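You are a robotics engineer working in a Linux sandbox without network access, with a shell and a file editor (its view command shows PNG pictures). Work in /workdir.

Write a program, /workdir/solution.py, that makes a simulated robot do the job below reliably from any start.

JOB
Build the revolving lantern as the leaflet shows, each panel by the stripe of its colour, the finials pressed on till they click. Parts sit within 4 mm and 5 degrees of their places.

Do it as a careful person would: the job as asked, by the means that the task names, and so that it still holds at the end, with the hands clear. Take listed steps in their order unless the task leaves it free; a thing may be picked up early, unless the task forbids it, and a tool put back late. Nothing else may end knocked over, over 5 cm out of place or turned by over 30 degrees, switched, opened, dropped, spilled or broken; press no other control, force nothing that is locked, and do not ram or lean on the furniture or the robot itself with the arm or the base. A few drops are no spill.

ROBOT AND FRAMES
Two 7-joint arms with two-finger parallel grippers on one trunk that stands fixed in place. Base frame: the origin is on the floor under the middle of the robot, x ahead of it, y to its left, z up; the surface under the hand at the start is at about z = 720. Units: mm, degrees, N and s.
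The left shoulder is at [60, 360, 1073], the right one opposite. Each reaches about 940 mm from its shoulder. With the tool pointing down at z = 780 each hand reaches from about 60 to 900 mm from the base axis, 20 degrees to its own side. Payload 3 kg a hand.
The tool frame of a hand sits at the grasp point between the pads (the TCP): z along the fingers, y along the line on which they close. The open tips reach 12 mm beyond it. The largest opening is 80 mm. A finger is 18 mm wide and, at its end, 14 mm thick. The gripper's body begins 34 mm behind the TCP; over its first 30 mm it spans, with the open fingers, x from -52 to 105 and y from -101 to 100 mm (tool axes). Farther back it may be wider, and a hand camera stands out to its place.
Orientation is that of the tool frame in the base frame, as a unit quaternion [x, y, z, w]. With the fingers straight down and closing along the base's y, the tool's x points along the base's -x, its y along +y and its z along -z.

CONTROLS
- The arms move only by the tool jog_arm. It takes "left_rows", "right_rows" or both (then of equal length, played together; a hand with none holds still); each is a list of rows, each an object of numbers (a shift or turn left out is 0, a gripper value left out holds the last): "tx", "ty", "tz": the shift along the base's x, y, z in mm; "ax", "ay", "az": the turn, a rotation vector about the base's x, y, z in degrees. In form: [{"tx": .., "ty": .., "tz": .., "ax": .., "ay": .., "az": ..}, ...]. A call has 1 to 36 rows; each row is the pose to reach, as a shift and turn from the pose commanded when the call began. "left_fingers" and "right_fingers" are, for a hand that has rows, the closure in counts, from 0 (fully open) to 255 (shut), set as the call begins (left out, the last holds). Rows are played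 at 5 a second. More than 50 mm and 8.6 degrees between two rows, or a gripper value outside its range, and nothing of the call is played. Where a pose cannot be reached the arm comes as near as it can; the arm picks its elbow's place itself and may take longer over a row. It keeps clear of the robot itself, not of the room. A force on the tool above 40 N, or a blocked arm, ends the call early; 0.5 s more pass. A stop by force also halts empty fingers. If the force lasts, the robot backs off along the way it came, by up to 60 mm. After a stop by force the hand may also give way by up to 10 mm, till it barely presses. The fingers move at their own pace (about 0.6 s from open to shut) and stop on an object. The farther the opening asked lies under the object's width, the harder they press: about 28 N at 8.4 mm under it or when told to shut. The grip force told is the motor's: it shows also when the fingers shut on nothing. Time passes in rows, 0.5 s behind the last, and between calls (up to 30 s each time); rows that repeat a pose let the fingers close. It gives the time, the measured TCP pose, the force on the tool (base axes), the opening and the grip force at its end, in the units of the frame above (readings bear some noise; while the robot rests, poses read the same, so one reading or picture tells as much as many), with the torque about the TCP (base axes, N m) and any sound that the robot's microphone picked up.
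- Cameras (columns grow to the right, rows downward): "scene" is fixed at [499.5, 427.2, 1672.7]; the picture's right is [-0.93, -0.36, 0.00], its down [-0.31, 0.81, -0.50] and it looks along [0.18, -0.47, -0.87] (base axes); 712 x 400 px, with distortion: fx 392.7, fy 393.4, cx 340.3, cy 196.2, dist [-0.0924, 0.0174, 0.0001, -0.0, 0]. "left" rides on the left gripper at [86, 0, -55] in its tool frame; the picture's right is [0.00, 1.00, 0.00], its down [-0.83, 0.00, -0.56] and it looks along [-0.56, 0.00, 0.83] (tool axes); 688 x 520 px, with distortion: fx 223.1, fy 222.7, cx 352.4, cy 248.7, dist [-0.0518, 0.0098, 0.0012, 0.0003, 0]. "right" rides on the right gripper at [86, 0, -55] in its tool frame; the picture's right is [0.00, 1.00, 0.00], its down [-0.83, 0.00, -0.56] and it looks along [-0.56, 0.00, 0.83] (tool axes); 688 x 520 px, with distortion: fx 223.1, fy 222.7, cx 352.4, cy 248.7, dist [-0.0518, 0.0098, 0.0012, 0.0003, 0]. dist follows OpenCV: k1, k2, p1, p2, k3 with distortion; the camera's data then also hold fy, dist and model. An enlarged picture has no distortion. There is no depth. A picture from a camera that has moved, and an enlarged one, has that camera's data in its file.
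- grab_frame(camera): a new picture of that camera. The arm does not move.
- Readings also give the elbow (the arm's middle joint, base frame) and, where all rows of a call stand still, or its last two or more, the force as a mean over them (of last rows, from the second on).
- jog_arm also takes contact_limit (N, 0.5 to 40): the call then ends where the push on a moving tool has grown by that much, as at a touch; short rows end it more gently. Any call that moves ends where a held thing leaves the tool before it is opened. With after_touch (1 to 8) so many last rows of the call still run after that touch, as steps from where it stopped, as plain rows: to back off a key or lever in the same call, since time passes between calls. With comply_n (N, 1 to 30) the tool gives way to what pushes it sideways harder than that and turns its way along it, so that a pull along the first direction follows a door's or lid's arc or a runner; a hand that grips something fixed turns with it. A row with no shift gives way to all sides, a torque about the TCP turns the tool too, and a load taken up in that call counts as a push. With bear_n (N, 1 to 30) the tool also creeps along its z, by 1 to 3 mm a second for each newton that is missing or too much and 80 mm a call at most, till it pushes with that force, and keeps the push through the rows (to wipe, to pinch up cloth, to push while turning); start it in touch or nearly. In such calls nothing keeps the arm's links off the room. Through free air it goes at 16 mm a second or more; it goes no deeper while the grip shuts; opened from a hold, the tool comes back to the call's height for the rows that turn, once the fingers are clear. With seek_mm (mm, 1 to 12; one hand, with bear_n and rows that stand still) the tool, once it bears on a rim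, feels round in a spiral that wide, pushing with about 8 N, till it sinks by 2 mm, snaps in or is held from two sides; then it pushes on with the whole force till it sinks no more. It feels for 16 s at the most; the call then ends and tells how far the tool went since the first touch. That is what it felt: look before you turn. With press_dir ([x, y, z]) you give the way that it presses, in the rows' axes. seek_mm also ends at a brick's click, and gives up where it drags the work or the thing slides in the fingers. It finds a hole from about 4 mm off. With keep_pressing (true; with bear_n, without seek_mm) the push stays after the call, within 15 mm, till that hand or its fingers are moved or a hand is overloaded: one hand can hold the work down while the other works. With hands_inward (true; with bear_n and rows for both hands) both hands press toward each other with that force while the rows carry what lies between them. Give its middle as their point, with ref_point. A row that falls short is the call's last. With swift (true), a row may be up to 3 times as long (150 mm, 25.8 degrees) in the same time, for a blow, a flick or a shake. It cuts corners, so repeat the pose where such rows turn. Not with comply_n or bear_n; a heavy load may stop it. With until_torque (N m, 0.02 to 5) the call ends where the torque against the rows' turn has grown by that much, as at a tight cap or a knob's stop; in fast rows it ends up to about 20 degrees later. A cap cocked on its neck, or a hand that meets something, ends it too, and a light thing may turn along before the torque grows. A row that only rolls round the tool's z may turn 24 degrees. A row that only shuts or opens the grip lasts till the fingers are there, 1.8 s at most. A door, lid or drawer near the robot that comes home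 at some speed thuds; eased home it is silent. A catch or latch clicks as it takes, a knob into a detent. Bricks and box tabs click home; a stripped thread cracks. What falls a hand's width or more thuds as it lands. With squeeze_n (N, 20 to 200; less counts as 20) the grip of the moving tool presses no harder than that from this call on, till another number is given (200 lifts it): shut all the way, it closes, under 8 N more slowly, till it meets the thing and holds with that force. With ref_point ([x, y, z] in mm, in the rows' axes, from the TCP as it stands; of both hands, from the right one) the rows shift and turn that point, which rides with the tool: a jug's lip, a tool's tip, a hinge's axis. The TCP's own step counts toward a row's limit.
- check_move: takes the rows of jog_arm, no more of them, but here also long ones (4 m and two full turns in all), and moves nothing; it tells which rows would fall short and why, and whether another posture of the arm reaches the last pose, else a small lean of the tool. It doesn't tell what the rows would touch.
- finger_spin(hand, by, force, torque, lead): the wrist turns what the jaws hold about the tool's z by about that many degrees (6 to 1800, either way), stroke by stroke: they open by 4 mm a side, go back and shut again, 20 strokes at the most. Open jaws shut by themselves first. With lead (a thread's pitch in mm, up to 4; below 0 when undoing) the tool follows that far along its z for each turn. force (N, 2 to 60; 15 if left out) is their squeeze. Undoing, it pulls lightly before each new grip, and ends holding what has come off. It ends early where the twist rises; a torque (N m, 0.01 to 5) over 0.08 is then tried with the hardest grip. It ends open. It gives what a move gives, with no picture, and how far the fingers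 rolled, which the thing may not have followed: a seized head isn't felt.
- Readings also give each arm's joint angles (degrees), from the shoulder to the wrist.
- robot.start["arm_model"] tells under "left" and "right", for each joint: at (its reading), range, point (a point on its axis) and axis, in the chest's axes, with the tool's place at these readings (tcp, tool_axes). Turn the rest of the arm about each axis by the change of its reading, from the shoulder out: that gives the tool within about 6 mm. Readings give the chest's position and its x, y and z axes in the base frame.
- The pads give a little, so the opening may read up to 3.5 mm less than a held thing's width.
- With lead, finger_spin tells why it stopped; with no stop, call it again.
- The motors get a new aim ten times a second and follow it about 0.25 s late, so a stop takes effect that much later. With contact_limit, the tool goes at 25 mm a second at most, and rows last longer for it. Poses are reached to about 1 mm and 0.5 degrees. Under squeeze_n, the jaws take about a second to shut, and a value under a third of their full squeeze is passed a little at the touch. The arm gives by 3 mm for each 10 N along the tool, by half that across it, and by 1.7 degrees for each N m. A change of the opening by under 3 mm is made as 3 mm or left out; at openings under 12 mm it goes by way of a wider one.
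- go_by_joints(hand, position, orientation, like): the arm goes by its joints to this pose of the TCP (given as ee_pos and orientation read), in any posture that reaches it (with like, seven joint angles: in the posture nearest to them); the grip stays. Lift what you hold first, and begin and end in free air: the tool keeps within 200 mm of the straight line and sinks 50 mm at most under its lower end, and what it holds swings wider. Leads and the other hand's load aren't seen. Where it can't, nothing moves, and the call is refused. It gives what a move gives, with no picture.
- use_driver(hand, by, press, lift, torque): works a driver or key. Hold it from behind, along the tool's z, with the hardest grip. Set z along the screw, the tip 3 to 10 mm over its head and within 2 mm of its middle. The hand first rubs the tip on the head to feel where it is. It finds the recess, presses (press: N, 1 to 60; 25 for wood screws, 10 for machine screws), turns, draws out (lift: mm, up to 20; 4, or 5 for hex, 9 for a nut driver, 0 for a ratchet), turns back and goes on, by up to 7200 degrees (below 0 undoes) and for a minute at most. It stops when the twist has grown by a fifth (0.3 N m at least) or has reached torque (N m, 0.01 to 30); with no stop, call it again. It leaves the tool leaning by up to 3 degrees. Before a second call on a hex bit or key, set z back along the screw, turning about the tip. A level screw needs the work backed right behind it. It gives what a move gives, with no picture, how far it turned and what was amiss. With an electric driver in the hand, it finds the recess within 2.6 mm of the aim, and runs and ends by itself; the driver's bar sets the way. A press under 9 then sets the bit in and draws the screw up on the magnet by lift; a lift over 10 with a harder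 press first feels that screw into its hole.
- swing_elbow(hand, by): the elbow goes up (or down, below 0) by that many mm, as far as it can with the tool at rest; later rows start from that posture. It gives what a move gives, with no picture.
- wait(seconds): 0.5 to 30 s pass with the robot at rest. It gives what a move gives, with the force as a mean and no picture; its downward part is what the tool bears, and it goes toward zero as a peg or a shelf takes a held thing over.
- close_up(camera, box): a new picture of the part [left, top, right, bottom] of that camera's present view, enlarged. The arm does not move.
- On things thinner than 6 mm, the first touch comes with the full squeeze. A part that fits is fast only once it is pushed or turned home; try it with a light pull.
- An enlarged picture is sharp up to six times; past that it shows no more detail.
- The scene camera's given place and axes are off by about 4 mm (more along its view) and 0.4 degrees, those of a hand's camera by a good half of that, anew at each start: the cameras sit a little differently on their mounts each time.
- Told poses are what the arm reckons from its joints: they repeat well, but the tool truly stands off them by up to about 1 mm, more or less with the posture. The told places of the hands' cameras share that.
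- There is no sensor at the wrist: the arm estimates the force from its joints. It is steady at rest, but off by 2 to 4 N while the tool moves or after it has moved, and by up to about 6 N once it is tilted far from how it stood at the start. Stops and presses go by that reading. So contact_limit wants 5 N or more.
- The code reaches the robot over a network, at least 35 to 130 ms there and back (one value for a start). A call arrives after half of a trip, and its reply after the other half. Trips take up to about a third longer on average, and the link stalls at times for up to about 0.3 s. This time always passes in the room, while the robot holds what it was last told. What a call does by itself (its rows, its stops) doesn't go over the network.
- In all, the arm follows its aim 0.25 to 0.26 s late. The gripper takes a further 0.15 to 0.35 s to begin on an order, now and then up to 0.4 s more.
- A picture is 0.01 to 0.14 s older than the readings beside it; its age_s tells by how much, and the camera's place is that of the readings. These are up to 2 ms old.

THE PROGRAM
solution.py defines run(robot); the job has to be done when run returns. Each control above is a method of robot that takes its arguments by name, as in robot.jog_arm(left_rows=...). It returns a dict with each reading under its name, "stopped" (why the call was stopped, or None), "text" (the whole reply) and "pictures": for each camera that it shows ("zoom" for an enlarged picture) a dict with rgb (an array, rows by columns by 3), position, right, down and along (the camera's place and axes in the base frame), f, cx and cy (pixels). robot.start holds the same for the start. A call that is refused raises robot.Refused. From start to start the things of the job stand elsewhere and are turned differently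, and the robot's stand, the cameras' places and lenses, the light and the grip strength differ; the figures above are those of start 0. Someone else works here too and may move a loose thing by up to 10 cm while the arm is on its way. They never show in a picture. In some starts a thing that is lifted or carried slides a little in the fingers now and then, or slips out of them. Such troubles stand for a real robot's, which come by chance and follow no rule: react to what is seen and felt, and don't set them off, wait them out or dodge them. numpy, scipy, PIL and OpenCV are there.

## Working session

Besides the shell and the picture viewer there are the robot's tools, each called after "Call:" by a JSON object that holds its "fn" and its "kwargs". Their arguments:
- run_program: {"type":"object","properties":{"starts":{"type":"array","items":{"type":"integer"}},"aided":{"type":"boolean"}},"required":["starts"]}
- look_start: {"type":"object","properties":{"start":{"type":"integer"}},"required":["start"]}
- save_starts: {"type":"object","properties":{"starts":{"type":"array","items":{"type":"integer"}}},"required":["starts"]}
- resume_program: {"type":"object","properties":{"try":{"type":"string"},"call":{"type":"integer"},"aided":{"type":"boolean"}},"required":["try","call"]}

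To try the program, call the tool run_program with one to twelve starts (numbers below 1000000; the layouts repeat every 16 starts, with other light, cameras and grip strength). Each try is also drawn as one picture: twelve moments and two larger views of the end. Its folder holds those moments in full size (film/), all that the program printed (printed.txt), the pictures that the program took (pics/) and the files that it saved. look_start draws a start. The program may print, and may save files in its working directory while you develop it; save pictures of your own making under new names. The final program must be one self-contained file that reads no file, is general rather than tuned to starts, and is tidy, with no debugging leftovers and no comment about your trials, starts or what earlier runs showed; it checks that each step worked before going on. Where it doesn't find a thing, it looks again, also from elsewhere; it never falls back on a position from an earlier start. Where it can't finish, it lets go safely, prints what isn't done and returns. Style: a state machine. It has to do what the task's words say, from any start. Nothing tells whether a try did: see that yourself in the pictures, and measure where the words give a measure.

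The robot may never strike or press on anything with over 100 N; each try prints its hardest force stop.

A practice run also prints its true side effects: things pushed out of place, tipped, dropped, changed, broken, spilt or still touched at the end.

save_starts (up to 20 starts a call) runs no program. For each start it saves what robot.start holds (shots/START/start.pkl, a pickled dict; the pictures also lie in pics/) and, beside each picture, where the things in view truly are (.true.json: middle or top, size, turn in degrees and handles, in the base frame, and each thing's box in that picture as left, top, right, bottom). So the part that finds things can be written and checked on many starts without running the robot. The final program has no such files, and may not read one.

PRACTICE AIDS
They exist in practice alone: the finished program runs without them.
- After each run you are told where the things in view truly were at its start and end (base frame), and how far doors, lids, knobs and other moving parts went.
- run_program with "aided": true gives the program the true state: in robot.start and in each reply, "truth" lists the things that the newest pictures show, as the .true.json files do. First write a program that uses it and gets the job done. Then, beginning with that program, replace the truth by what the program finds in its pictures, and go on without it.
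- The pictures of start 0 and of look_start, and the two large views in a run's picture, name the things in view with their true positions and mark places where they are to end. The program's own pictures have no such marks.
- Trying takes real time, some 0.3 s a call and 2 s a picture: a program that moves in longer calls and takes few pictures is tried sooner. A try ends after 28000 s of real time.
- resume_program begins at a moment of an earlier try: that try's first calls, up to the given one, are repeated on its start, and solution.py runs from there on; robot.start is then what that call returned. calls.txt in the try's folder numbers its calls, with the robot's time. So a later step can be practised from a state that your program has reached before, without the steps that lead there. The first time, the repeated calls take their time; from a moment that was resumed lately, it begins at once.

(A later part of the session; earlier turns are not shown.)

```bash
cd /workdir && cat src/d_vision.py
```

```text
# ----------------------------------------------------------------------------------------------
# Vision: things are sought by their colours, then measured by fitting their edges.
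# ----------------------------------------------------------------------------------------------
BOARD_COLOUR = np.array([200.0, 180.0, 140.0])
TRACE = np.arange(-24, 25)     # the samples across an edge
GRID_STEP = 2.5


def camera_pose(picture):
    axes = np.array([picture["right"], picture["down"], picture["along"]], float).T
    left, _, right = np.linalg.svd(axes)
    return pose(picture["position"], left @ right)


def ramp(values, low, high):
    return np.clip((values - low) / (high - low), 0, 1)


def colour_share(rgb, colour, board):
    """How far pixels have a colour, judged against the board's colour in the same camera."""
    logs = np.log((rgb + np.float32(4)) / (board + 4).astype(np.float32))
    light, red, yellow = logs[..., 0], logs[..., 0] - logs[..., 1], logs[..., 1] - logs[..., 2]
    if colour == DARK:
        return ramp(light, -0.5, -1.0)
    if colour == WHITE:
        return ramp(red + yellow, -0.07, -0.17) * ramp(light, -0.9, -0.5)
    if colour == RED:
        return ramp(red, 0.28, 0.48)
    if colour == YELLOW:
        return ramp(yellow, 0.45, 0.75) * ramp(red, 0.6, 0.4) * ramp(light, -1.7, -1.2)
    if colour == WOOD:
        return ramp(yellow, 0.13, 0.25) * ramp(yellow + 0.5 * light, 0.65, 0.4) * ramp(red, 0.6, 0.4)
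    if colour == PALE:
        return ramp(np.abs(red), 0.09, 0.05) * ramp(np.abs(yellow), 0.16, 0.1)
    return np.ones_like(light)


class View:
    """A picture, the camera's pose for it, and the parts of the robot that may hide things."""

    def __init__(self, picture, hand, blockers):
        self.hand, self.blockers = hand, blockers
        self.told = camera_pose(picture)
        self.pose = self.told @ hand.mount_error
        self.focus, self.centre = picture["f"], np.array([picture["cx"], picture["cy"]])
        self.rgb = cv2.GaussianBlur(np.asarray(picture["rgb"], np.uint8), (0, 0), 0.7)
        self.size = np.array(self.rgb.shape[1::-1])

    def project(self, points):
        """The pixels at which points show, and their depths."""
        local = (np.asarray(points) - self.pose[:3, 3]) @ self.pose[:3, :3]
        depth = np.maximum(local[..., 2], 1e-3)
        return self.centre + self.focus * local[..., :2] / depth[..., None], depth

    def shows(self, points, solids=(), border=4):
        pixels = self.project(points)[0]
        seen = ((pixels > border) & (pixels < self.size - border)).all(1)
        eye = self.pose[:3, 3]
        seen[seen] = ~hidden(eye, points[seen], self.blockers, 0.8)
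        seen[seen] = ~hidden(eye, points[seen], solids, -0.6)
        return seen

    def sample(self, pixels):
        pixels = np.clip(pixels, -1e4, 1e4).astype(np.float32)
        return cv2.remap(self.rgb, pixels, None, cv2.INTER_LINEAR,
                         borderMode=cv2.BORDER_REPLICATE).astype(np.float32)

    def open_pixels(self, solids):
        """A mask of the pixels that neither the robot nor these solids cover."""
        mask = np.ones(self.rgb.shape[:2], np.uint8)
        for solid in self.blockers + solids:
            pixels, depth = self.project(solid.outline(1.0))
            pixels = pixels[depth > 5]
            if len(pixels) > 2:
                cv2.fillConvexPoly(mask, cv2.convexHull(np.clip(pixels, -9e3, 9e3).astype(np.int32)), 0)
        return mask


class Trace:
    """What a view shows across the visible edgelets of a thing, out to a reach in mm."""

    def __init__(self, view, thing, solids, reach):
        self.view, self.thing = view, thing
        rows, eye = thing.kind.edges, view.pose[:3, 3]
        to_eye = apply(inverse(thing.pose), eye) - rows[:, :3]
        rows = rows[((rows[:, 6:9] * to_eye).sum(1) > 0) != ((rows[:, 9:12] * to_eye).sum(1) > 0)]
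        points = apply(thing.pose, rows[:, :3])
        seen = view.shows(points, solids)
        self.count, self.visible = int(seen.sum()), seen.mean() if len(seen) else 0.0
        if not self.count:
            return
        rows, self.points = rows[seen], points[seen]
        tangents, outward = rows[:, 3:6] @ thing.pose[:3, :3].T, rows[:, 12:15] @ thing.pose[:3, :3].T
        across = np.cross(tangents, self.points - eye)
        across *= np.where((across * outward).sum(1) < 0, -1, 1)[:, None]
        self.across = across / (np.linalg.norm(across, axis=1, keepdims=True) + 1e-9)
        pixels = view.project(self.points)[0]
        normals = self.across @ view.pose[:3, :2]
        normals /= np.linalg.norm(normals, axis=1, keepdims=True) + 1e-9
        moved = view.project(self.points + self.across)[0] - pixels
        self.grain = 1 / np.maximum((moved * normals).sum(1), 1e-3)       # mm to a pixel
        self.step = np.maximum(max(reach / 20, 0.13), 0.5 * self.grain)
        line = pixels[:, None] + normals[:, None] * np.outer(self.step / self.grain, TRACE)[..., None]
        along = normals[:, None, ::-1] * (1, -1)
        rgb = sum(view.sample(line + shift * along) for shift in (-3, -1, 1, 3)) / 4
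        shade = np.sqrt(rgb / 255)
        self.strength = np.linalg.norm(shade[:, 6:-2] - shade[:, 2:-6], axis=2)
        inside = np.ones_like(self.strength)
        for colour in set(rows[:, 15].astype(int)) - {ANY}:
            which = rows[:, 15] == colour
            inside[which] = colour_share(rgb[which, :-8], colour, view.hand.board_colour)
        self.evidence = self.strength ** 2 / (self.strength ** 2 + 0.035 ** 2) * (0.3 + 0.7 * inside)

    def match(self, reach):
        """For each edgelet, how far out the likeliest edge lies, and how clear it is."""
        before, middle, after = self.strength[:, :-2], self.strength[:, 1:-1], self.strength[:, 2:]
        places = np.outer(self.step, TRACE[5:-5])
        nearness = np.exp(-2 * (places / np.maximum(reach, 3 * self.grain)[:, None]) ** 2)
        peaks = self.evidence[:, 1:-1] * ((middle >= before) & (middle > after))
        best = np.arange(self.count), (peaks * np.sqrt(middle) * nearness).argmax(1)
        bend = np.minimum(before[best] - 2 * middle[best] + after[best], -1e-6)
        between_samples = np.clip(0.5 * (before[best] - after[best]) / bend, -0.5, 0.5)
        return places[best] + between_samples * self.step, peaks[best]

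    def agreement(self):
        """The share of the edgelets that lie on an edge in the picture."""
        offsets, clearness = self.match(1.0)
        return float(np.mean(clearness * np.exp(-0.5 * offsets ** 2 / (0.35 ** 2 + self.grain ** 2))))


class Freedom:
    """A shift and a turn that a fit may find, with the spread that is expected of each."""

    def __init__(self, spread):
        self.spread, self.value = np.maximum(np.array(spread, float), 1e-3), np.zeros(6)

    def motion(self):
        return pose(self.value[:3], turn(self.value[3:]))


class Fit:
    """Moves things and cameras, within the freedoms given, till their edges match the views."""

    def __init__(self, views, things, solids):
        self.views, self.things, self.solids, self.freedoms = views, things, solids, []
        for view in views:
            view.pose = view.told @ view.hand.mount_error
        self.starts = {item: item.pose for item in views + things}
        self.links = {item: [] for item in self.starts}

    def free(self, items, spread, frame=None):
        """Lets the items move as one in the axes of the frame, or each in its own."""
        freedom = Freedom(spread)
        self.freedoms.append(freedom)
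        for item in items:
            self.links[item].append((freedom, item.pose if frame is None else frame))
        return freedom

    def free_views(self, views, shift, spin):
        """Lets each place of a camera be off by itself."""
        while views:
            same = [view for view in views if distance(view.told, views[0].told) < 0.5]
            self.free(same, [shift] * 3 + [spin] * 3)
            views = [view for view in views if view not in same]

    def update(self):
        for item, links in self.links.items():
            item.pose = self.starts[item]
            for freedom, frame in links:
                item.pose = frame @ freedom.motion() @ inverse(frame) @ item.pose

    def traces(self, reach, things=None, views=None):
        solids = self.solids + [solid for thing in self.things for solid in thing.solids()]
        traces = [Trace(view, thing, solids, reach)
                  for view in views or self.views for thing in things or self.things]
        return [trace for trace in traces if trace.count > 3]

    def rates(self, trace, freedoms):
        """How far each edgelet moves outward for a unit of each of the freedoms' values."""
        rates = np.zeros((trace.count, len(freedoms), 6))
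        for item, sign in ((trace.thing, 1), (trace.view, -1)):
            for freedom, frame in self.links[item]:
                if freedom in freedoms:
                    moments = np.radians(np.cross(trace.points - frame[:3, 3], trace.across))
                    rates[:, freedoms.index(freedom)] += sign * np.hstack(
                        [trace.across @ frame[:3, :3], moments @ frame[:3, :3]])
        return rates.reshape(trace.count, -1)

    def search(self, freedom, reach, things=None, views=None):
        """Tries many values of one freedom, ever nearer to the best, and keeps that one."""
        traces = self.traces(reach, things, views)
        if not traces:
            return
        rates = np.vstack([self.rates(trace, [freedom]) / trace.step[:, None] for trace in traces])
        evidence = np.vstack([trace.evidence for trace in traces]).astype(np.float32)
        skip = 1 + len(rates) // 300
        rates, evidence = rates[::skip].astype(np.float32), np.pad(evidence[::skip], ((0, 0), (9, 9)))
        stiffness = rates.T @ rates / len(rates) / 9 ** 2 + np.diag(1 / freedom.spread ** 2)
        random, rows = np.random.default_rng(0), np.arange(len(rates))[:, None]
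        shape, best = np.linalg.cholesky(np.linalg.inv(stiffness)).T, np.zeros((1, 6))
        for scale, blur, keep in ((1, 2.5, 24), (0.4, 1.8, 12), (0.2, 1.2, 6), (0.1, 0.8, 1)):
            trials = best[random.integers(len(best), size=500)]
            trials = np.vstack([best, trials + scale * random.normal(size=(500, 6)) @ shape])
            places = rates @ trials.T.astype(np.float32) + evidence.shape[1] / 2
            smooth = cv2.GaussianBlur(evidence, (15, 1), blur)
            scores = smooth[rows, np.clip(places, 0, smooth.shape[1] - 1).astype(int)].mean(0)
            scores -= 0.004 * (((trials + freedom.value) / freedom.spread) ** 2).sum(1)
            best = trials[np.argsort(-scores)[:keep]]
        freedom.value = freedom.value + best[0]
        self.update()

    def refine(self, reaches=(2.5, 1.5, 1.0), things=None):
        """Draws the edgelets onto the nearest edges, by robust least squares."""
        spreads = np.concatenate([freedom.spread for freedom in self.freedoms])
        for reach in reaches:
            traces = self.traces(reach, things)
            if not traces:
                return
            rates = np.vstack([self.rates(trace, self.freedoms) for trace in traces])
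            offsets, weights = np.hstack([trace.match(reach) for trace in traces])
            grain = np.concatenate([trace.grain for trace in traces])
            weights *= np.concatenate([np.full(trace.count, min(1, 50 / trace.count))
                                       for trace in traces]) / (0.15 ** 2 + (0.5 * grain) ** 2)
            values = np.concatenate([freedom.value for freedom in self.freedoms])
            change = np.zeros_like(values)
            for share in (1.0, 0.6, 0.4, 0.3):
                misses = (offsets - rates @ change) / np.maximum(share * reach, 1.2 * grain)
                weighted = rates.T * weights / (1 + misses ** 2) ** 2
                change = np.linalg.solve(weighted @ rates + np.diag(spreads ** -2),
                                         weighted @ offsets - values / spreads ** 2)
            for freedom, value in zip(self.freedoms, (values + change).reshape(-1, 6)):
                freedom.value = value
            self.update()

    def quality(self, thing, views=None):
        """How well the thing's edges agree with the views: from 0 to 1."""
        traces = self.traces(1.0, [thing], views)
        seen = sum(trace.visible for trace in traces)
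        return sum(trace.visible * trace.agreement() for trace in traces) / (seen + 0.05)


class ColourMap:
    """How far the views agree that a colour shows at the points of level grids over a region."""

    def __init__(self, views, covered, low, high):
        self.views, self.low = views, np.array(low, float)
        self.shape = tuple(np.ceil((np.array(high) - low) / GRID_STEP).astype(int))
        self.masks = [view.open_pixels(covered) for view in views]
        self.levels = {}

    def warped(self, view, image, height):
        """An image of the view as it lies on the grid at a height."""
        grid = np.c_[(0, GRID_STEP, 0), (GRID_STEP, 0, 0), np.r_[self.low, height] - view.pose[:3, 3]]
        local = view.pose[:3, :3].T @ grid
        matrix = np.vstack([view.focus * local[:2] + np.outer(view.centre, local[2]), local[2]])
        flat = cv2.warpPerspective(image, matrix, self.shape[::-1],
                                   flags=cv2.INTER_LINEAR | cv2.WARP_INVERSE_MAP)
        depth = local[2, 2] + np.add.outer(local[2, 1] * np.arange(self.shape[0]),
                                           local[2, 0] * np.arange(self.shape[1]))
        return flat * (depth > 20)[..., None]

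    def prepare(self, wanted):
        """Works out the grids for pairs of a colour and a height."""
        sums = {key: 0.0 for key in wanted if key not in self.levels}
        for colour in {colour for colour, _ in sums}:
            for view, mask in zip(self.views, self.masks):
                share = colour_share(view.rgb, colour, view.hand.board_colour)
                image = cv2.blur(np.dstack([share * mask, mask]).astype(np.float32), (3, 3))
                for key in sums:
                    if key[0] == colour:
                        sums[key] = sums[key] + self.warped(view, image, key[1])
        self.levels.update({key: total[..., 0] / (total[..., 1] + 0.3) for key, total in sums.items()})

    def shown(self, rows, frame):
        """The mean share of some spots' colours, with the frame's origin at each grid point."""
        points = apply(frame, rows[:, :3])
        keys = [(int(colour), 4 * round(z / 4)) for colour, z in zip(rows[:, 3], points[:, 2])]
        self.prepare(keys)
        total = np.zeros(self.shape, np.float32)
        for key, offset in zip(keys, (points[:, :2] / GRID_STEP).round().astype(int)):
            here, there = (tuple(slice(max(0, sign * by), max(0, size + min(0, sign * by)))
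                                 for by, size in zip(offset, self.shape)) for sign in (-1, 1))
            total[here] += self.levels[key][there]
        return total / len(rows)

    def candidates(self, kind, rests, heights, count):
        """The likeliest poses of a kind in one of its rests, best first, with their scores."""
        frames = []
        for rest, height in itertools.product(rests, heights):
            period = 360 / kind.turns if rest[2, 2] > 0.9 else 360
            stride = np.clip(400 / kind.radius, 3, 45)
            frames += [flat_pose(0, 0, height, yaw) @ rest for yaw in np.arange(0, period, stride)]
        self.prepare([(int(row[3]), 4 * round(apply(frame, row[:3])[2] / 4)) for frame in frames
                      for row in np.vstack([kind.inner, kind.outer])])
        best, which = np.zeros(self.shape, np.float32), np.zeros(self.shape, int)
        for i, frame in enumerate(frames):
            score = self.shown(kind.inner, frame) - 0.8 * self.shown(kind.outer, frame)
            which[score > best] = i
            best = np.maximum(best, score)
        found = []
        while len(found) < count and best.max() > 0.15:
            cell = np.unravel_index(best.argmax(), self.shape)
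            place = np.r_[self.low + GRID_STEP * np.array(cell), 0]
            found.append((shifted(frames[which[cell]], place), float(best[cell])))
            cv2.circle(best, (int(cell[1]), int(cell[0])), round(14 / GRID_STEP), 0, -1)
        return found
```

```bash
cd /workdir && cat src/e_motion.py
```

```text
# ----------------------------------------------------------------------------------------------
# The robot among the things: clearance, routes, moves and pictures.
# ----------------------------------------------------------------------------------------------
FULL_OPENING = 80.0
ROUTE_CLEARANCE = 16.0
ROW_SHIFT, ROW_TURN, MOST_ROWS = 45.0, 7.8, 36
SAFE_HEIGHTS = (0, 860, 920, 980, 1040, 1100, 1160)


class Trouble(Exception):
    """A step didn't work as meant."""


class NoWay(Trouble):
    """A hand can't get to where it is wanted."""


class LanternMoved(Trouble):
    """The base isn't where it was believed to be."""


class Hand:
    """An arm with its gripper and its camera."""

    def __init__(self, start, name):
        self.name, self.arm = name, Kinematics(start, name)
        self.load = None               # the thing that it holds
        self.hold = None               # that thing's pose in the tool frame
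        self.grip_width = 0.0          # the opening when it took that thing
        self.aim = None                # the pose commanded, which rows count from
        self.read(start)
        self.lens = start["pictures"][name]
        self.mount = inverse(self.pose) @ camera_pose(self.lens)
        self.mount_error, self.board_colour = np.eye(4), BOARD_COLOUR
        self.home = pose((420, self.arm.side * 470, 1120), TOOL_DOWN)

    def read(self, reply):
        rotation = Rotation.from_quat(reply[self.name + "_orientation"]).as_matrix()
        self.settle(pose(reply[self.name + "_ee_pos"], rotation))
        self.joints = np.array(reply[self.name + "_joint angles"], float)
        self.opening = float(reply[self.name + "_gripper_width"])
        if self.aim is None or reply["stopped"]:
            self.aim = self.pose

    def aimed_at(self, target):
        """Notes a command; the arm always rests within its dead band of the pose commanded."""
        off = max(distance(self.pose, target) / 0.9, angle_between(self.pose, target) / 0.6)
        self.aim = target if off <= 1 else between(self.pose, target, 0 if off > 3 else 1 / off)

    def settle(self, tool):
        self.pose = tool
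        if self.load:
            self.load.pose = tool @ self.hold

    def gripper(self, tool):
        return [solid.moved(tool) for solid in PALM[:3] + finger_solids(self.opening)]

    def solids(self, tool=None, joints=None):
        """The hand and the arm, as they stand or at another pose."""
        tool, joints = (self.pose, self.joints) if tool is None else (tool, joints)
        middles, radii = self.arm.balls(joints)
        return self.gripper(tool) + [solid.moved(tool) for solid in PALM[3:] + [CAMERA_BODY]] + [
            Solid(pose(middle), (radius, radius, 0.8 * radius), True)
            for middle, radius in zip(middles[0], radii)]


def paced(poses, steps):
    """Poses one row apart along a path, no farther than the step that each stretch allows."""
    times = [0.0]
    for a, b, step in zip(poses, poses[1:], steps):
        shift, spin = distance(a, b), angle_between(a, b)
        times.append(times[-1] + max((shift + 1.5 * spin) / step, shift / ROW_SHIFT,
                                     spin / ROW_TURN, 1e-6))
    places = np.interp(np.linspace(0, times[-1], math.ceil(times[-1]) + 1)[1:],
                       times, np.arange(len(poses)))
    stretches = np.minimum(places.astype(int), len(poses) - 2)
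    return [between(poses[i], poses[i + 1], place - i) for i, place in zip(stretches, places)]


def counts(opening):
    return int(round(255 * (1 - np.clip(opening / FULL_OPENING, 0, 1))))


class Cell:
    """The robot and the things that it knows of."""

    def __init__(self, robot):
        self.robot = robot
        self.left, self.right = self.hands = [Hand(robot.start, name) for name in ("left", "right")]
        self.things = []
        self.unexplored = []           # solids around what hasn't been looked at yet

    def call(self, control, **arguments):
        try:
            reply = getattr(self.robot, control)(**arguments)
        except self.robot.Refused as refusal:
            raise Trouble(f"{control} was refused: {refusal}") from refusal
        for hand in self.hands:
            if hand.name + "_ee_pos" in reply:
                hand.read(reply)
        return reply

    def other(self, hand):
        return self.right if hand is self.left else self.left

    def solids(self, *without):
        return [TABLE] + [solid for thing in self.things if thing not in without
                          for solid in thing.solids()]

    def play(self, hand, poses, opening=None, **options):
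        """Leads the tool through poses, one to a row, and gives the last call's reply."""
        if opening is not None:
            options[hand.name + "_fingers"] = counts(opening)
        while True:
            rows = []
            for target in poses[:MOST_ROWS]:
                spin = turn_vector(target[:3, :3] @ hand.aim[:3, :3].T)
                if rows and np.linalg.norm(spin) > 170:
                    break
                values = np.r_[target[:3, 3] - hand.aim[:3, 3], spin].round(3).tolist()
                rows.append(dict(zip(("tx", "ty", "tz", "ax", "ay", "az"), values)))
            reply = self.call("jog_arm", **{hand.name + "_rows": rows}, **options)
            reached, poses = poses[len(rows) - 1], poses[len(rows):]
            if not reply["stopped"]:
                hand.aimed_at(reached)
            if reply["stopped"] or not poses or distance(hand.pose, reached) > 4:
                return reply

    def glide(self, hand, waypoints, step=15.0, rest=1, **options):
        """Moves straight from waypoint to waypoint."""
        poses = [row for a, b in zip([hand.aim] + waypoints, waypoints)
                 for row in paced([a, b], [step])]
        return self.play(hand, poses + poses[-1:] * rest, **options)

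    def clearances(self, hand, joints, opening, solids):
        """The room around the hand, its load and its arm, at each posture of a path."""
        skin = [PALM_SKIN[::2], finger_skin(opening)[::2], finger_skin(hand.opening)[1::2]]
        skin = np.vstack(skin + ([apply(hand.hold, hand.load.kind.skin)] if hand.load else []))
        middles, radii = hand.arm.balls(joints)
        for tool, balls in zip(hand.arm.forward(joints)[0], middles):
            yield min(least_gap(apply(tool, skin), solids), least_gap(balls, solids, radii))

    def route(self, hand, target, posture, opening, solids):
        """The rows of a clear way to the target in that posture, or None."""
        def rises(tool, joints, height):
            rise = max(0.0, height - tool[2, 3])
            for back in (0.0, 0.5) if rise else (0.0,):
                top = hand.arm.within_reach(shifted(tool, rise * (UP - back * tool[:3, 2] * (1, 1, 0))))
                path = hand.arm.follow(joints, [top]) if rise else np.array([joints])
                if path is not None:
                    yield path

        ends = list(self.clearances(hand, np.array([hand.joints, posture]), opening, solids))
        for height in SAFE_HEIGHTS:
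            if 0 < height <= min(hand.pose[2, 3], target[2, 3]):
                continue
            for up, down in itertools.product(rises(hand.pose, hand.joints, height),
                                              rises(target, posture, height)):
                count = math.ceil(np.abs(down[-1] - up[-1]) @ (8, 8, 6, 6, 2, 3, 1.5) / 30) + 1
                joints = np.vstack([up, np.linspace(up[-1], down[-1], count + 1)[1:-1], down[::-1]])
                tools = [hand.aim, *hand.arm.forward(joints)[0][1:-1], target]
                done = np.cumsum([0] + [distance(a, b) + angle_between(a, b)
                                        for a, b in zip(tools, tools[1:])])
                needed = np.minimum(ends[0] + 0.15 * done, ends[1] + 0.15 * (done[-1] - done))
                room = []
                for gap, need in zip(self.clearances(hand, joints, opening, solids), needed):
                    if gap < min(need, ROUTE_CLEARANCE) - 2:
                        break
                    room.append(max(gap, 0.0))
                else:
                    return paced(tools, 12 + 1.2 * np.minimum(room[:-1], room[1:]))
        return None

    def travel(self, hand, target, posture=None, opening=None, may_displace=True):
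        """Goes to the target by a clear way; the other hand makes room if it has to."""
        other = self.other(hand)
        width = hand.opening if opening is None else opening
        for _ in range(3):
            postures = hand.arm.postures(target, hand.joints) if posture is None else [posture]
            if not postures:
                break
            goal = min(postures, key=lambda joints: np.abs(joints - hand.joints).sum())
            fixed, arm = self.solids(hand.load) + self.unexplored, other.solids()
            in_the_way = next(self.clearances(hand, goal[None], width, arm)) < 25
            rows = None if in_the_way else self.route(hand, target, goal, width, fixed + arm)
            if rows is None:
                if distance(other.pose, other.home) < 10 or not may_displace:
                    break
                self.travel(other, other.home, may_displace=False)
                continue
            reply = self.play(hand, rows + rows[-1:], opening)
            if distance(hand.pose, target) < 3 and angle_between(hand.pose, target) < 2:
                return reply
            if reply["stopped"]:
                raise Trouble(f"the {hand.name} hand was stopped: {reply['stopped']}")
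        raise NoWay(f"the {hand.name} hand finds no way to {target[:3, 3].round()}")

    def picture(self, hand, points, margin=10.0):
        """An enlarged picture from a hand's camera that shows the points and a margin around."""
        lens, local = hand.lens, apply(inverse(hand.pose @ hand.mount), np.atleast_2d(points))
        depth = np.maximum(local[:, 2], 10.0)
        flat = np.clip(local[:, :2] / depth[:, None], -1.8, 1.8)
        square = (flat ** 2).sum(1, keepdims=True)
        flat *= 1 + lens["dist"][0] * square + lens["dist"][1] * square ** 2
        pixels = flat * lens["f"] + (lens["cx"], lens["cy"])
        size = np.array(lens["rgb"].shape[1::-1], float)
        border = (margin * lens["f"] / depth)[:, None]
        low, high = np.clip((pixels - border).min(0), 0, size), np.clip((pixels + border).max(0), 0, size)
        span = size * max(((high - low) / size).max(), 1 / 6)
        corner = np.clip((low + high - span) / 2, 0, size - span)
        reply = self.call("close_up", camera=hand.name,
                          box=np.r_[corner, corner + span].round().astype(int).tolist())
        blockers = hand.gripper(hand.pose) + self.other(hand).solids()
        return View(reply["pictures"]["zoom"], hand, blockers)

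    def viewpoint(self, hand, points, azimuth, elevation, reach, spin=None, period=360.0,
                  keep_off=(), hidden_by=None):
        """The tool pose and posture from which the camera sees the points best.

        It is wanted at that azimuth (within the period), elevation and reach from them."""
        points = np.atleast_2d(points)
        target = points.mean(0)
        outward = heading(target - hand.arm.shoulder)
        turns = np.array([tool_rotation(outward + swing, lean, roll)
                          for swing in (-50, -25, 0, 25, 50) for lean in (0, 20, 40, 60)
                          for roll in ((-90, 0, 90, 180) if spin is None else (spin,))])
        eyes = [target + turn((0, 0, around)) @ turn((0, -up, 0)) @ (far, 0, 0)
                for around in azimuth + np.arange(0, 360, 22.5)
                for up in (elevation - 15, elevation, elevation + 15)
                for far in (0.8 * reach, reach, 1.25 * reach, 1.6 * reach)]
        tools = np.tile(np.eye(4), (len(eyes), len(turns), 1, 1))
        tools[..., :3, :3] = turns
        tools[..., :3, 3] = np.array(eyes)[:, None] - turns @ hand.mount[:3, 3]
        tools = np.vstack([hand.aim[None], tools.reshape(-1, 4, 4)])
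        cameras = tools @ hand.mount
        ways = cameras[:, :3, 3] - target
        local = (points - cameras[:, None, :3, 3]) @ cameras[:, :3, :3]
        aside, under = np.degrees(np.arctan2(local[..., :2].transpose(2, 0, 1), local[..., 2]))
        framing = ((aside / 45) ** 6 + ((under + 15) / 32) ** 6).mean(1)
        far = np.linalg.norm(ways, axis=1)
        around = wrapped(np.degrees(np.arctan2(ways[:, 1], ways[:, 0])) - azimuth, period)
        up = np.degrees(np.arcsin(ways[:, 2] / far))
        cosines = ((tools[:, :3, :3] * hand.pose[:3, :3]).sum((1, 2)) - 1) / 2
        cost = ((around * np.cos(np.radians(elevation)) / 22) ** 2 + ((up - elevation) / 18) ** 2
                + (np.log(far / reach) / 0.3) ** 2 + framing
                + np.degrees(np.arccos(np.clip(cosines, -1, 1))) / 150 + 1.5)
        cost[0] += -1.5 if spin is None else np.inf
        cost[(hand.arm.slack(tools) < 5) | (framing > 12)] = np.inf
        solids = self.solids(hand.load) + self.unexplored + list(keep_off)
        hidden_by = self.solids(hand.load) if hidden_by is None else hidden_by
        best, least = None, np.inf
        for i in np.argsort(cost)[:250]:
            if cost[i] >= least:
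                break
            blockers = hidden_by + hand.gripper(tools[i])
            total = cost[i] + 12 * hidden(cameras[i][:3, 3], points, blockers, -0.6).mean()
            if total >= least or least_gap(apply(tools[i], PALM_SKIN[::3]), solids) < 20:
                continue
            postures = [hand.joints] if i == 0 else hand.arm.postures(tools[i], hand.joints)
            for posture in postures:
                if next(self.clearances(hand, posture[None], hand.opening, solids)) > 20:
                    best, least = (tools[i], posture), total
                    break
        return best

    def face(self, hand, points, *wishes, **more):
        """Brings a hand's camera to a good view of the points, and tells whether it could."""
        found = self.viewpoint(hand, points, *wishes, **more)
        if found and found[0] is not hand.aim and distance(found[0], hand.aim) > 0:
            self.travel(hand, *found)
        return found is not None
```

```bash
cd /workdir && cat src/f_scene.py
```

```text
# ----------------------------------------------------------------------------------------------
# Finding the things on the table.
# ----------------------------------------------------------------------------------------------
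BOARD_TOP = TABLE_TOP + BOARD_THICKNESS
WORK_AREA = (450, -750), (1100, 600)
RESTING = (5, 5, 0.5, 0.5, 0.5, 10)         # how far off a first guess of a pose may be
TIPPED = (5, 5, 5, 15, 15, 15)
GOOD_FIT = 0.42
PANELS = (RED_PANEL, YELLOW_PANEL)
KIT = {RED_PANEL: 2, YELLOW_PANEL: 2, CROWN: 1, CAROUSEL: 1, POST: 4, SPINDLE: 1, TEA_LIGHT: 2,
       FINIAL: 4}
KIT_ROOM = box((-210, 110), (-480, 440), (0, 165))      # around the base


def regauged(thing):
    """Turns a round thing about its axis so that its y lies level."""
    if thing.kind.is_round and 3 < tilt_of(thing.pose) < 177:
        level = thing.pose[:3, :3].T @ np.cross(UP, thing.pose[:3, 2])
        thing.pose = thing.pose @ flat_pose(0, 0, 0, heading(level) - 90)


class Scene(Cell):
    """The cell, and the means to learn what stands where in it."""

    def __init__(self, robot):
        super().__init__(robot)
        self.base = self.board = None

    def every(self, kind):
        return [thing for thing in self.things if thing.kind is kind]

    def best_views(self, thing, views, count=4):
        """The sharpest views of a thing, each from another place."""
        skin, solids, rated = thing.skin()[::1 + len(thing.kind.skin) // 40], self.solids(thing), []
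        for view in views:
            sharpness = view.focus / view.project(thing.middle())[1]
            seen = view.shows(skin, solids).mean()
            if seen > 0.25:
                rated.append((seen ** 2 * sharpness, view))
        chosen = []
        for _, view in sorted(rated, key=lambda pair: -pair[0]):
            if all(distance(view.told, other.told) > 5 for other in chosen):
                chosen.append(view)
        return chosen[:count]

    def measure(self, thing, views, spread, reaches=(8.0,), judges=None):
        """Fits a thing to views from where it is believed to be, and gives the fit's quality."""
        fit = Fit(views, [thing], self.solids(thing))
        freedom = fit.free([thing], spread, pose(thing.middle()))
        for reach in reaches:
            fit.search(freedom, reach)
        if len(views) > 1:
            fit.free_views(views, 0.4, 0.03)
        fit.refine()
        regauged(thing)
        return fit.quality(thing, judges)

    def guesses(self, kind, frame):
        """The poses worth trying for a kind around a rough one, with their spreads and handicaps."""
        yield frame, RESTING, 0.0
        middle = apply(frame, kind.middle)
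        if kind is POST:
            for yaw in (22.5, 45, 67.5):
                yield frame @ flat_pose(0, 0, 0, yaw), RESTING, 0.0
        if kind is FINIAL:
            floor = round(Thing(kind, frame).skin()[:, 2].min())
            for rest, yaw in [(kind.rests[0], 0)] + [(kind.rests[1], 45 * i) for i in range(8)]:
                yield flat_pose(*middle[:2], floor, yaw) @ rest, (3, 3, 0.5, 1, 1, 20), 0.0
        if kind in (TEA_LIGHT, CAROUSEL) and self.board:
            local = apply(inverse(self.board.pose), middle)
            beyond = np.abs(local[:2]) - self.board.kind.solids[0].half[:2]
            for axis in np.flatnonzero(np.abs(beyond) < kind.radius):
                outward = self.board.pose[:3, axis] * np.sign(local[axis])
                for tilt in (15, 30, 45):
                    rotation = turn(tilt * np.cross(UP, outward))
                    centre = np.r_[middle[:2], BOARD_TOP - 5 + kind.middle[2]]
                    yield pose(centre - rotation @ kind.middle, rotation), TIPPED, 0.04

    def identify(self, kind, frame, views):
        """The best fit of a kind near a rough pose: the thing and the fit's quality."""
        views = self.best_views(Thing(kind, frame), views)
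        best = Thing(kind, frame), 0.0
        for start, spread, handicap in self.guesses(kind, frame) if views else ():
            thing = Thing(kind, start)
            reach = 8.0 + kind.radius / 20
            quality = self.measure(thing, views, spread, (reach, reach / 2)) - handicap
            if quality > best[1]:
                best = thing, quality
        best[0].views = views
        return best

    def find(self, kind, count, views, area, rests, heights):
        """Seeks things of a kind in an area of the views, notes them and gives them."""
        covered = [solid for thing in self.things for solid in thing.solids()
                   if thing.kind not in (BOARD, RACK)]
        found = []
        for frame, score in ColourMap(views, covered, *area).candidates(kind, rests, heights, 2 * count + 3):
            taken = [solid for thing in self.every(kind) for solid in thing.solids()]
            if least_gap(Thing(kind, frame).skin(), taken) < 0:
                continue
            thing, quality = self.identify(kind, frame, views)
            self.note("find", thing, score=score, quality=quality)  #dev
            if quality > GOOD_FIT and least_gap(thing.skin(), taken) > -1.5:
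                found.append(thing)
                self.things.append(thing)
                if len(found) == count:
                    break
        return found

    def note(self, *what, **values):  #dev
        pass  #dev

    def calibrate(self, views):
        """Finds how each camera sits on its mount from views of the base, taken all round."""
        views = [view for view in views if view.shows(self.base.skin()[::9]).mean() > 0.8]
        fit = Fit(views, [self.base], self.solids(self.base))
        fit.free([self.base], (5, 5, 0.5, 0.02, 0.02, 3))
        mounts = {hand: fit.free([view for view in views if view.hand is hand], (1.5, 1.5, 3, 0.25, 0.25, 0.25))
                  for hand in self.hands}
        fit.refine((6.0, 5.0, 3.5))
        fit.free_views(views, 0.35, 0.03)
        fit.refine()
        for hand, mount in mounts.items():
            hand.mount_error = hand.mount_error @ mount.motion()
        quality = fit.quality(self.base)
        for view in views:
            view.pose = view.told @ view.hand.mount_error
        return quality

    def balance(self, views):
        """Takes the board's colour in each camera from the ground around the base."""
        ring = np.vstack([apply(self.base.pose, circle(60) * radius) for radius in (120, 135, 150)])
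        for hand in self.hands:
            samples = [view.sample(view.project(ring)[0][None])[0, view.shows(ring, self.solids())]
                       for view in views if view.hand is hand]
            samples = np.vstack(samples + [BOARD_COLOUR])
            bright = samples[samples[:, 1] >= np.percentile(samples[:, 1], 35)]
            whole = bright[bright.max(1) < 250] if (bright.max(1) < 250).sum() > 20 else bright
            hand.board_colour = np.median(whole / whole[:, 1:2], 0) * np.median(bright[:, 1])

    def find_base(self):
        """Finds the base in a wide view, from where the hands are or from above the table."""
        table = np.array([(x, y, BOARD_TOP) for x in (500, 950) for y in (-350, 350)])
        places = [(hand, None) for hand in self.hands]
        places += [(hand, pose((500, hand.arm.side * y, 1100), tool_rotation(0, 10)))
                   for y in (120, 300) for hand in self.hands[::-1]]
        for hand, place in places:
            if place is not None:
                self.travel(hand, place)
            found = self.find(BASE, 1, [self.picture(hand, table)], WORK_AREA, BASE.rests, [BOARD_TOP])
            if found:
                found[0].pose = BASE.twin(found[0].pose, np.eye(4))
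                return found[0]
        raise Trouble("the base is nowhere to be seen")

    def region(self, xs, ys, z):
        """The corners of a rectangle that lies as given from the base."""
        return self.base.pose[:3, 3] + [(x, y, z) for x in xs for y in ys]

    def tour(self, stops):
        """Views of some regions from each stop, which is a hand and what it is to face."""
        views = []
        for hand, regions, *wishes in stops:
            if self.face(hand, regions[0], *wishes, hidden_by=[]):
                views += [self.picture(hand, region, 20) for region in regions]
        return views

    def find_kit(self, views):
        """Seeks the parts that are still missing, and tells whether none is missing now."""
        middle = self.base.pose[:2, 3]
        area = middle + (-300, -560), middle + (220, 520)
        for kind, count in KIT.items():
            missing = count - len(self.every(kind))
            heights = {CROWN: [BOARD_TOP + 8], TEA_LIGHT: [BOARD_TOP, TABLE_TOP],
                       CAROUSEL: [BOARD_TOP, TABLE_TOP]}.get(kind, [BOARD_TOP])
            rests = kind.rests if kind is FINIAL else kind.rests[:1]
            for thing in self.find(kind, missing, views, area, rests, heights) if missing else ():
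                stand = RAILS if kind in PANELS else RACK if kind in (POST, SPINDLE) else None
                if stand:
                    self.things.append(Thing(stand, flat_pose(*thing.pose[:3, 3], yaw_of(thing.pose))))
        return all(len(self.every(kind)) == count for kind, count in KIT.items())

    def take_stock(self):
        """Looks over the table, calibrates the cameras and finds all the parts."""
        self.things, self.unexplored = [], [box((450, 1200), (-700, 700), (TABLE_TOP, 1000))]
        self.base = self.find_base()
        middle = self.base.pose[:3, 3]
        self.board = Thing(BOARD, pose(middle + (-41, 0, -BOARD_THICKNESS)))
        self.things = [self.base, self.board]
        leaflet = Thing(LEAFLET, pose(middle + (135, 20, -BOARD_THICKNESS)))
        self.unexplored = [KIT_ROOM.moved(pose(middle))] + leaflet.solids()
        base, centre = self.region((-80, 80), (-80, 80), 28), self.region((-230, 110), (-170, 170), 8)
        right, left = self.region((-240, 130), (-490, -90), 8), self.region((-230, 110), (90, 430), 50)
        far = self.region((-40, 150), (-490, -90), 8)
        views = self.tour([
            (self.right, [right, base], 200, 55, 400, 0), (self.right, [base, centre], 180, 55, 290, 0),
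            (self.right, [base, centre], -90, 55, 290, 90), (self.right, [far, right, base], 0, 80, 380, 180),
            (self.left, [left, base], 170, 50, 380, 0), (self.left, [base, centre], 135, 55, 290, 0),
            (self.left, [base, centre], 90, 55, 290, -90), (self.left, [left, base], 0, 80, 400, 180)])
        if self.calibrate(views) < GOOD_FIT:
            raise Trouble("the views of the base don't agree")
        self.balance(views)
        self.board.pose = pose(self.base.pose[:3, 3] + (-41, 0, -BOARD_THICKNESS))
        self.measure(self.board, views, (30, 30, 0.02, 0.02, 0.02, 2), (40, 15, 6))
        wide = [view for view in views if view.focus < 500]
        behind = middle[:2] + (60, -350), middle[:2] + (420, 350)
        if not self.find(LEAFLET, 1, wide, behind, LEAFLET.rests, [TABLE_TOP]):
            self.things.append(leaflet)
        del self.unexplored[1:]
        for y in (-290, -440, -150, 0, 200, None):
            if self.find_kit(views):
                self.unexplored = []
                return
            if y is None:
                raise Trouble("not all the parts are to be seen")
            hand = self.right if middle[1] + y < 0 else self.left
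            near, far = (self.region(xs, (y - 110, y + 110), 8) for xs in ((-240, 0), (-40, 170)))
            views += self.tour([(hand, [far, near], 0, 75, 270, 180),
                                (hand, [near, far], 90 * hand.arm.side, 55, 280)])

    def confirm(self, thing, hand):
        """Measures a thing anew in a picture from a hand near it; tells whether it is still there."""
        view, believed = self.picture(hand, thing.skin(), 22), thing.pose
        views = [view] + self.best_views(thing, thing.views, 3)
        fit = Fit(views, [thing], self.solids(thing))
        fit.free([thing], (1.5, 1.5, 0.7, 1.5, 1.5, 2), pose(thing.middle()))
        fit.free_views(views[1:], 1.0, 0.1)
        whole = fit.free(views[1:] + [thing], (1.2, 1.2, 0.5, 0.02, 0.02, 0.02), pose(thing.middle()))
        fit.search(whole, 4.0, views=[view])
        fit.refine()
        quality = fit.quality(thing, [view])
        self.note("confirm", thing, views=[view], quality=quality, moved=thing.middle() - apply(believed, thing.kind.middle))  #dev
        if quality < GOOD_FIT:
            thing.pose = believed
        return quality >= GOOD_FIT

    def seek(self, thing):
        """Finds a thing again that is not where it was believed to be."""
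        centre, views = np.r_[thing.middle()[:2], BOARD_TOP], []
        self.things.remove(thing)
        hands = sorted(self.hands, key=lambda hand: np.linalg.norm(hand.arm.shoulder - centre))
        for span in (130, 260):
            area = centre[:2] - span, centre[:2] + span
            region = centre + [(x * span, y * span, 0) for x, y in CORNERS]
            views += self.tour([(hands[0], [region], azimuth, elevation, 170 + span)
                                for azimuth, elevation in ((180, 60), (60, 75), (-60, 75))])
            heights = [BOARD_TOP, TABLE_TOP] + [BOARD_TOP + 8] * (thing.kind is CROWN)
            for found in self.find(thing.kind, 1, views, area, thing.kind.rests, heights):
                thing.pose, thing.views, thing.support = found.pose, found.views, None
                self.things[self.things.index(found)] = thing
                return
        raise Trouble(f"a {thing.kind.name} is lost")
```

```bash
cd /workdir && cat src/g_plan.py
```

```text
# ----------------------------------------------------------------------------------------------
# Planning: the places in the lantern, and the hand and grip that bring a thing to a place.
# ----------------------------------------------------------------------------------------------
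PICK_RISE = 40.0           # from a grip up to where the hand comes from and goes to
PALM_ROOM, FINGER_ROOM, ARM_ROOM = 3.0, 0.8, 6.0
DRAGS = (0, 15, 30, 44, 58)
PROP_TILT = 12.0           # of a panel that leans on another


class Seat:
    """A place in the lantern.

    A part goes into it from straight above, for the last stretch (depth) led by the base or by
    the parts in the seats that are its guides. It is first measured higher up by hover."""

    def __init__(self, step, kind, local, depth, guides=(), hover=12.0):
        self.step, self.kind, self.local = step, kind, local
        self.depth, self.guides, self.hover = depth, guides, hover
        self.thing = None

    def entry(self, base):
        """The pose in which a part begins to go in, as the guides truly stand."""
        frame = shifted(base @ self.local, self.depth * UP)
        if not self.guides:
            return frame
        meant = np.array([apply(base @ seat.local, seat.kind.top) for seat in self.guides])
        found = np.array([apply(seat.thing.pose, seat.kind.top) for seat in self.guides])
        arms, moves = meant - meant.mean(0), found - meant
        yaw = math.degrees(np.cross(arms, moves)[:, 2].sum() / ((arms ** 2).sum() + 1))
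        return shifted(frame, moves.mean(0) * (1, 1, 0)) @ flat_pose(0, 0, 0, yaw)


def lantern_seats():
    """All the seats, in the order of the leaflet's steps and the far ones first."""
    shoulder = BASE_HEIGHT + BAR_LENGTH
    lights = [Seat(2, TEA_LIGHT, pose((0, side * WELL_OFFSET, BASE_HEIGHT - WELL_DEPTH)), WELL_DEPTH)
              for side in (1, -1)]
    spindle = Seat(3, SPINDLE, pose(UP * (BASE_HEIGHT - SPINDLE_DEPTH)), SPINDLE_DEPTH)
    carousel = Seat(4, CAROUSEL, pose(UP * (BASE_HEIGHT + CAROUSEL_LIFT)),
                    SPINDLE.top[2] - SPINDLE_DEPTH - CAROUSEL_LIFT, [spindle])
    posts = [Seat(5, POST, pose((x * POST_OFFSET, y * POST_OFFSET, BASE_HEIGHT - TENON_LENGTH)),
                  TENON_LENGTH) for x in (1, -1) for y in (1, -1)]
    panels = []
    for kind, x, y in ((RED_PANEL, 1, 0), (YELLOW_PANEL, 0, 1), (YELLOW_PANEL, 0, -1), (RED_PANEL, -1, 0)):
        local = flat_pose(x * POST_OFFSET, y * POST_OFFSET, BASE_HEIGHT, 90 * x)
        guides = [post for post in posts if post.local[:2, 3] @ (x, y) > 0]
        panels.append(Seat(6, kind, local, BAR_LENGTH, guides, PEG_LENGTH + 10))
    crown = Seat(7, CROWN, pose(UP * shoulder), PEG_LENGTH, posts)
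    finials = [Seat(8, FINIAL, pose((*post.local[:2, 3], shoulder + CROWN_THICKNESS)),
                    PEG_LENGTH - CROWN_THICKNESS, [post]) for post in posts]
    return lights + [spindle, carousel] + posts + panels + [crown] + finials


def rising(tool):
    """The way up that keeps the pads in their planes."""
    return unit(UP - tool[2, 1] * tool[:3, 1])


class Places:
    """Poses that a thing may be taken from or put to, what each costs, and the rise from it."""

    def __init__(self, frames, costs=0.0, rises=PICK_RISE):
        self.frames = np.array(frames).reshape(-1, 4, 4)
        self.costs, self.rises = (np.broadcast_to(values, len(self.frames)) for values in (costs, rises))


class Stance:
    """A way for a hand to stand at a thing: the thing's pose, the tool's, and the opening."""

    def __init__(self, places, index, tool, opening, cost):
        self.index, self.frame, self.rise = index, places.frames[index], places.rises[index]
        self.tool, self.opening, self.cost = tool, opening, cost
        self.above = shifted(tool, self.rise * rising(tool))
        self.posture = None            # at the pose above


class Plan:
    def __init__(self, hand, thing, grip, pick, place):
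        self.hand, self.thing, self.grip, self.pick, self.place = hand, thing, grip, pick, place
        self.cost = grip.penalty + place.cost + (pick.cost if pick else 0.0)
        self.support = None            # what the thing is to lean on


class Planner(Scene):
    """The scene, and the means to choose how to move the things in it."""

    def stance(self, hand, grip, places, solids, limit, barred):
        """The cheapest stance under a limit with room for the hand, or None.

        The places with the barred indices are left out, and those without room are added to them."""
        tools = places.frames @ grip.tool
        raised = tools + places.rises[:, None, None] * (pose(UP) - np.eye(4))
        slack = np.minimum(hand.arm.slack(tools), hand.arm.slack(raised))
        easy = tool_rotation(heading(tools[0, :3, 3] - hand.arm.shoulder), 15)
        twist = np.degrees(np.arccos(np.clip(((tools[:, :3, :3] * easy).sum((1, 2)) - 1) / 2, -1, 1)))
        costs = places.costs + twist / 70 + (np.maximum(0, 40 - slack) / 16) ** 2
        lowest = (tools[:, 2, :3] @ PALM_SKIN[::5].T).min(1) + tools[:, 2, 3]
        costs[(slack < 0) | (lowest < TABLE_TOP) | (tools[:, 2, 2] > -0.15)] = np.inf
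        costs[barred] = np.inf
        best = None
        for i in np.argsort(costs):
            if costs[i] >= limit:
                break
            way = [shifted(tools[i], rise * rising(tools[i]))
                   for rise in np.linspace(0, places.rises[i], 2 + int(places.rises[i] // 30))]
            room = least_gap(apply(way[0], PALM_SKIN), solids)
            if room >= PALM_ROOM:
                room = min(room, *(least_gap(apply(tool, PALM_SKIN), solids) for tool in way[1:]))
            if room < PALM_ROOM:
                barred.append(i)
                continue
            for spare in (16, 11, 7):
                fingers = np.vstack([finger_skin(grip.width + spare), finger_skin(grip.width)])
                gap = least_gap(np.vstack([apply(tool, fingers) for tool in way]), solids)
                cost = costs[i] + max(0, 10 - room) / 2 + max(0, 3 - gap) + (16 - spare) / 8
                if gap >= FINGER_ROOM and cost < limit:
                    best = Stance(places, i, tools[i], grip.width + spare, cost)
                    limit = cost
                if gap > 3:
                    break
        return best

    def posed(self, hand, stance, solids, barred):
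        """Finds the arm a posture for a stance, or else bars it; tells whether there is one."""
        postures = hand.arm.postures(stance.above, hand.joints)
        for posture in sorted(postures, key=lambda joints: np.abs(joints - hand.joints).sum()):
            path = hand.arm.follow(posture, [stance.tool])
            if path is not None:
                middles, radii = hand.arm.balls(path[[0, -1]])
                if min(least_gap(balls, solids, radii) for balls in middles) > ARM_ROOM:
                    stance.posture = posture
                    return True
        barred.append(stance.index)
        return False

    def plan(self, thing, places, limit=np.inf, without=()):
        """The cheapest plan under a limit to take a thing and bring it to one of the places."""
        solids, best = self.solids(thing, *without), None
        starts = Places(thing.pose @ thing.kind.symmetries)
        for grip, hand in itertools.product(thing.kind.grips, self.hands):
            no_picks, no_places = [], []
            while len(no_places) < 300:
                left = limit - grip.penalty
                pick = self.stance(hand, grip, starts, solids, left, no_picks)
                place = pick and self.stance(hand, grip, places, solids, left - pick.cost, no_places)
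                if not place:
                    break
                if self.posed(hand, pick, solids, no_picks) and self.posed(hand, place, solids, no_places):
                    best = Plan(hand, thing, grip, pick, place)
                    limit = best.cost - 0.3
                    break
        return best

    def replan(self, plan, places):
        """The plan for a thing that is in the hand already, as it sits there, or None."""
        hand, solids, barred = plan.hand, self.solids(plan.thing), []
        grip = Grip(inverse(hand.hold), plan.grip.width, 0.0)
        while place := self.stance(hand, grip, places, solids, np.inf, barred):
            if self.posed(hand, place, solids, barred):
                return Plan(hand, plan.thing, grip, None, place)
        return None

    def seat_places(self, seat, base):
        """Where a part may be let go in its seat; a panel may slide the last of the way by itself."""
        shorts = np.array((0.0, 10.0, 20.0) if seat.kind in PANELS else (0.0,))
        frames = [shifted(base @ seat.local, short * UP) @ seat.kind.symmetries for short in shorts]
        shorts = shorts.repeat(seat.kind.turns)
        return Places(frames, shorts / 4, seat.depth + seat.hover - shorts)

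    def free_spots(self, thing, keep_off, upright=True):
        """Places on the board for a thing, with room around it and clear of some solids.

        A lying thing may be let go with a tilt that it rights itself from. If it isn't to be
        upright, it lies with its top towards the robot."""
        xs, ys = np.meshgrid(np.arange(-140, 141, 10), np.arange(-400, 401, 10))
        points = apply(self.board.pose, np.c_[xs.ravel(), ys.ravel(), np.full(xs.size, BOARD_THICKNESS)])
        radius = thing.kind.skin[:, 0].max()
        others = [solid for other in self.things if other not in (thing, self.board) for solid in other.solids()]
        room, away = (np.min([solid.gap(points + 12 * UP) for solid in solids], 0) - radius
                      for solids in (others, keep_off))
        reach = np.max([np.linalg.norm((points - hand.arm.shoulder)[:, :2], axis=1) for hand in self.hands], 0)
        costs = (np.maximum(0, 45 - room) / 12 + np.maximum(0, 85 - away) / 12
                 + np.maximum(0, reach - 740) / 60)
        costs[(room < 18) | (away < 45)] = np.inf
        if upright:
            tilts = (0, 8, 14, 19) if tilt_of(thing.pose) > 60 else (0,)
            ways = [(flat_pose(0, 0, 1.0 + radius * math.sin(math.radians(tilt)), yaw)
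                     @ pose(rotation=turn((0, tilt, 0))), (tilt / 8) ** 2)
                    for yaw in range(0, 360, 15) for tilt in tilts]
        else:
            ways = [(flat_pose(0, 0, 1.0, yaw) @ thing.kind.rests[1] @ flat_pose(0, 0, 0, over), 0.0)
                    for yaw in (150, 180, 210) for over in (0, 180)]
        frames, prices = [], []
        for _ in range(12):
            i = costs.argmin()
            if np.isfinite(costs[i]):
                frames += [shifted(frame, points[i]) for frame, _ in ways]
                prices += [costs[i] + price for _, price in ways]
                costs[np.linalg.norm(points - points[i], axis=1) < 35] = np.inf
        return Places(frames, prices) if frames else None

    def leaning_places(self, panel, upright):
        """Poses in which a panel leans towards an upright one with an end jutting out past it.

        Each comes with the panel that it would rest on."""
        plane = panel.kind.twin(flat_pose(*upright.pose[:3, 3], yaw_of(upright.pose)), flat_pose(0, 0, 0, -90))
        others = [thing for thing in self.things if thing not in (panel, self.board)]
        for side, jut in itertools.product((0, 180), (-40, 40)):
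            for foot in np.arange(24.0, 42.0):
                frame = plane @ flat_pose(0, 0, 1.0, side) @ pose((jut, foot, 0), turn((PROP_TILT, 0, 0)))
                top = apply(frame, spaced((-52, -1.5, 116), (52, -1.5, 116), 4))
                support = min(others, key=lambda thing: least_gap(top, thing.solids()))
                if least_gap(top, support.solids()) > 1.0:
                    rest = self.solids(panel, support, self.board)
                    if support.kind in PANELS and least_gap(apply(frame, panel.kind.skin), rest) > 2:
                        yield frame, support
                    break
```

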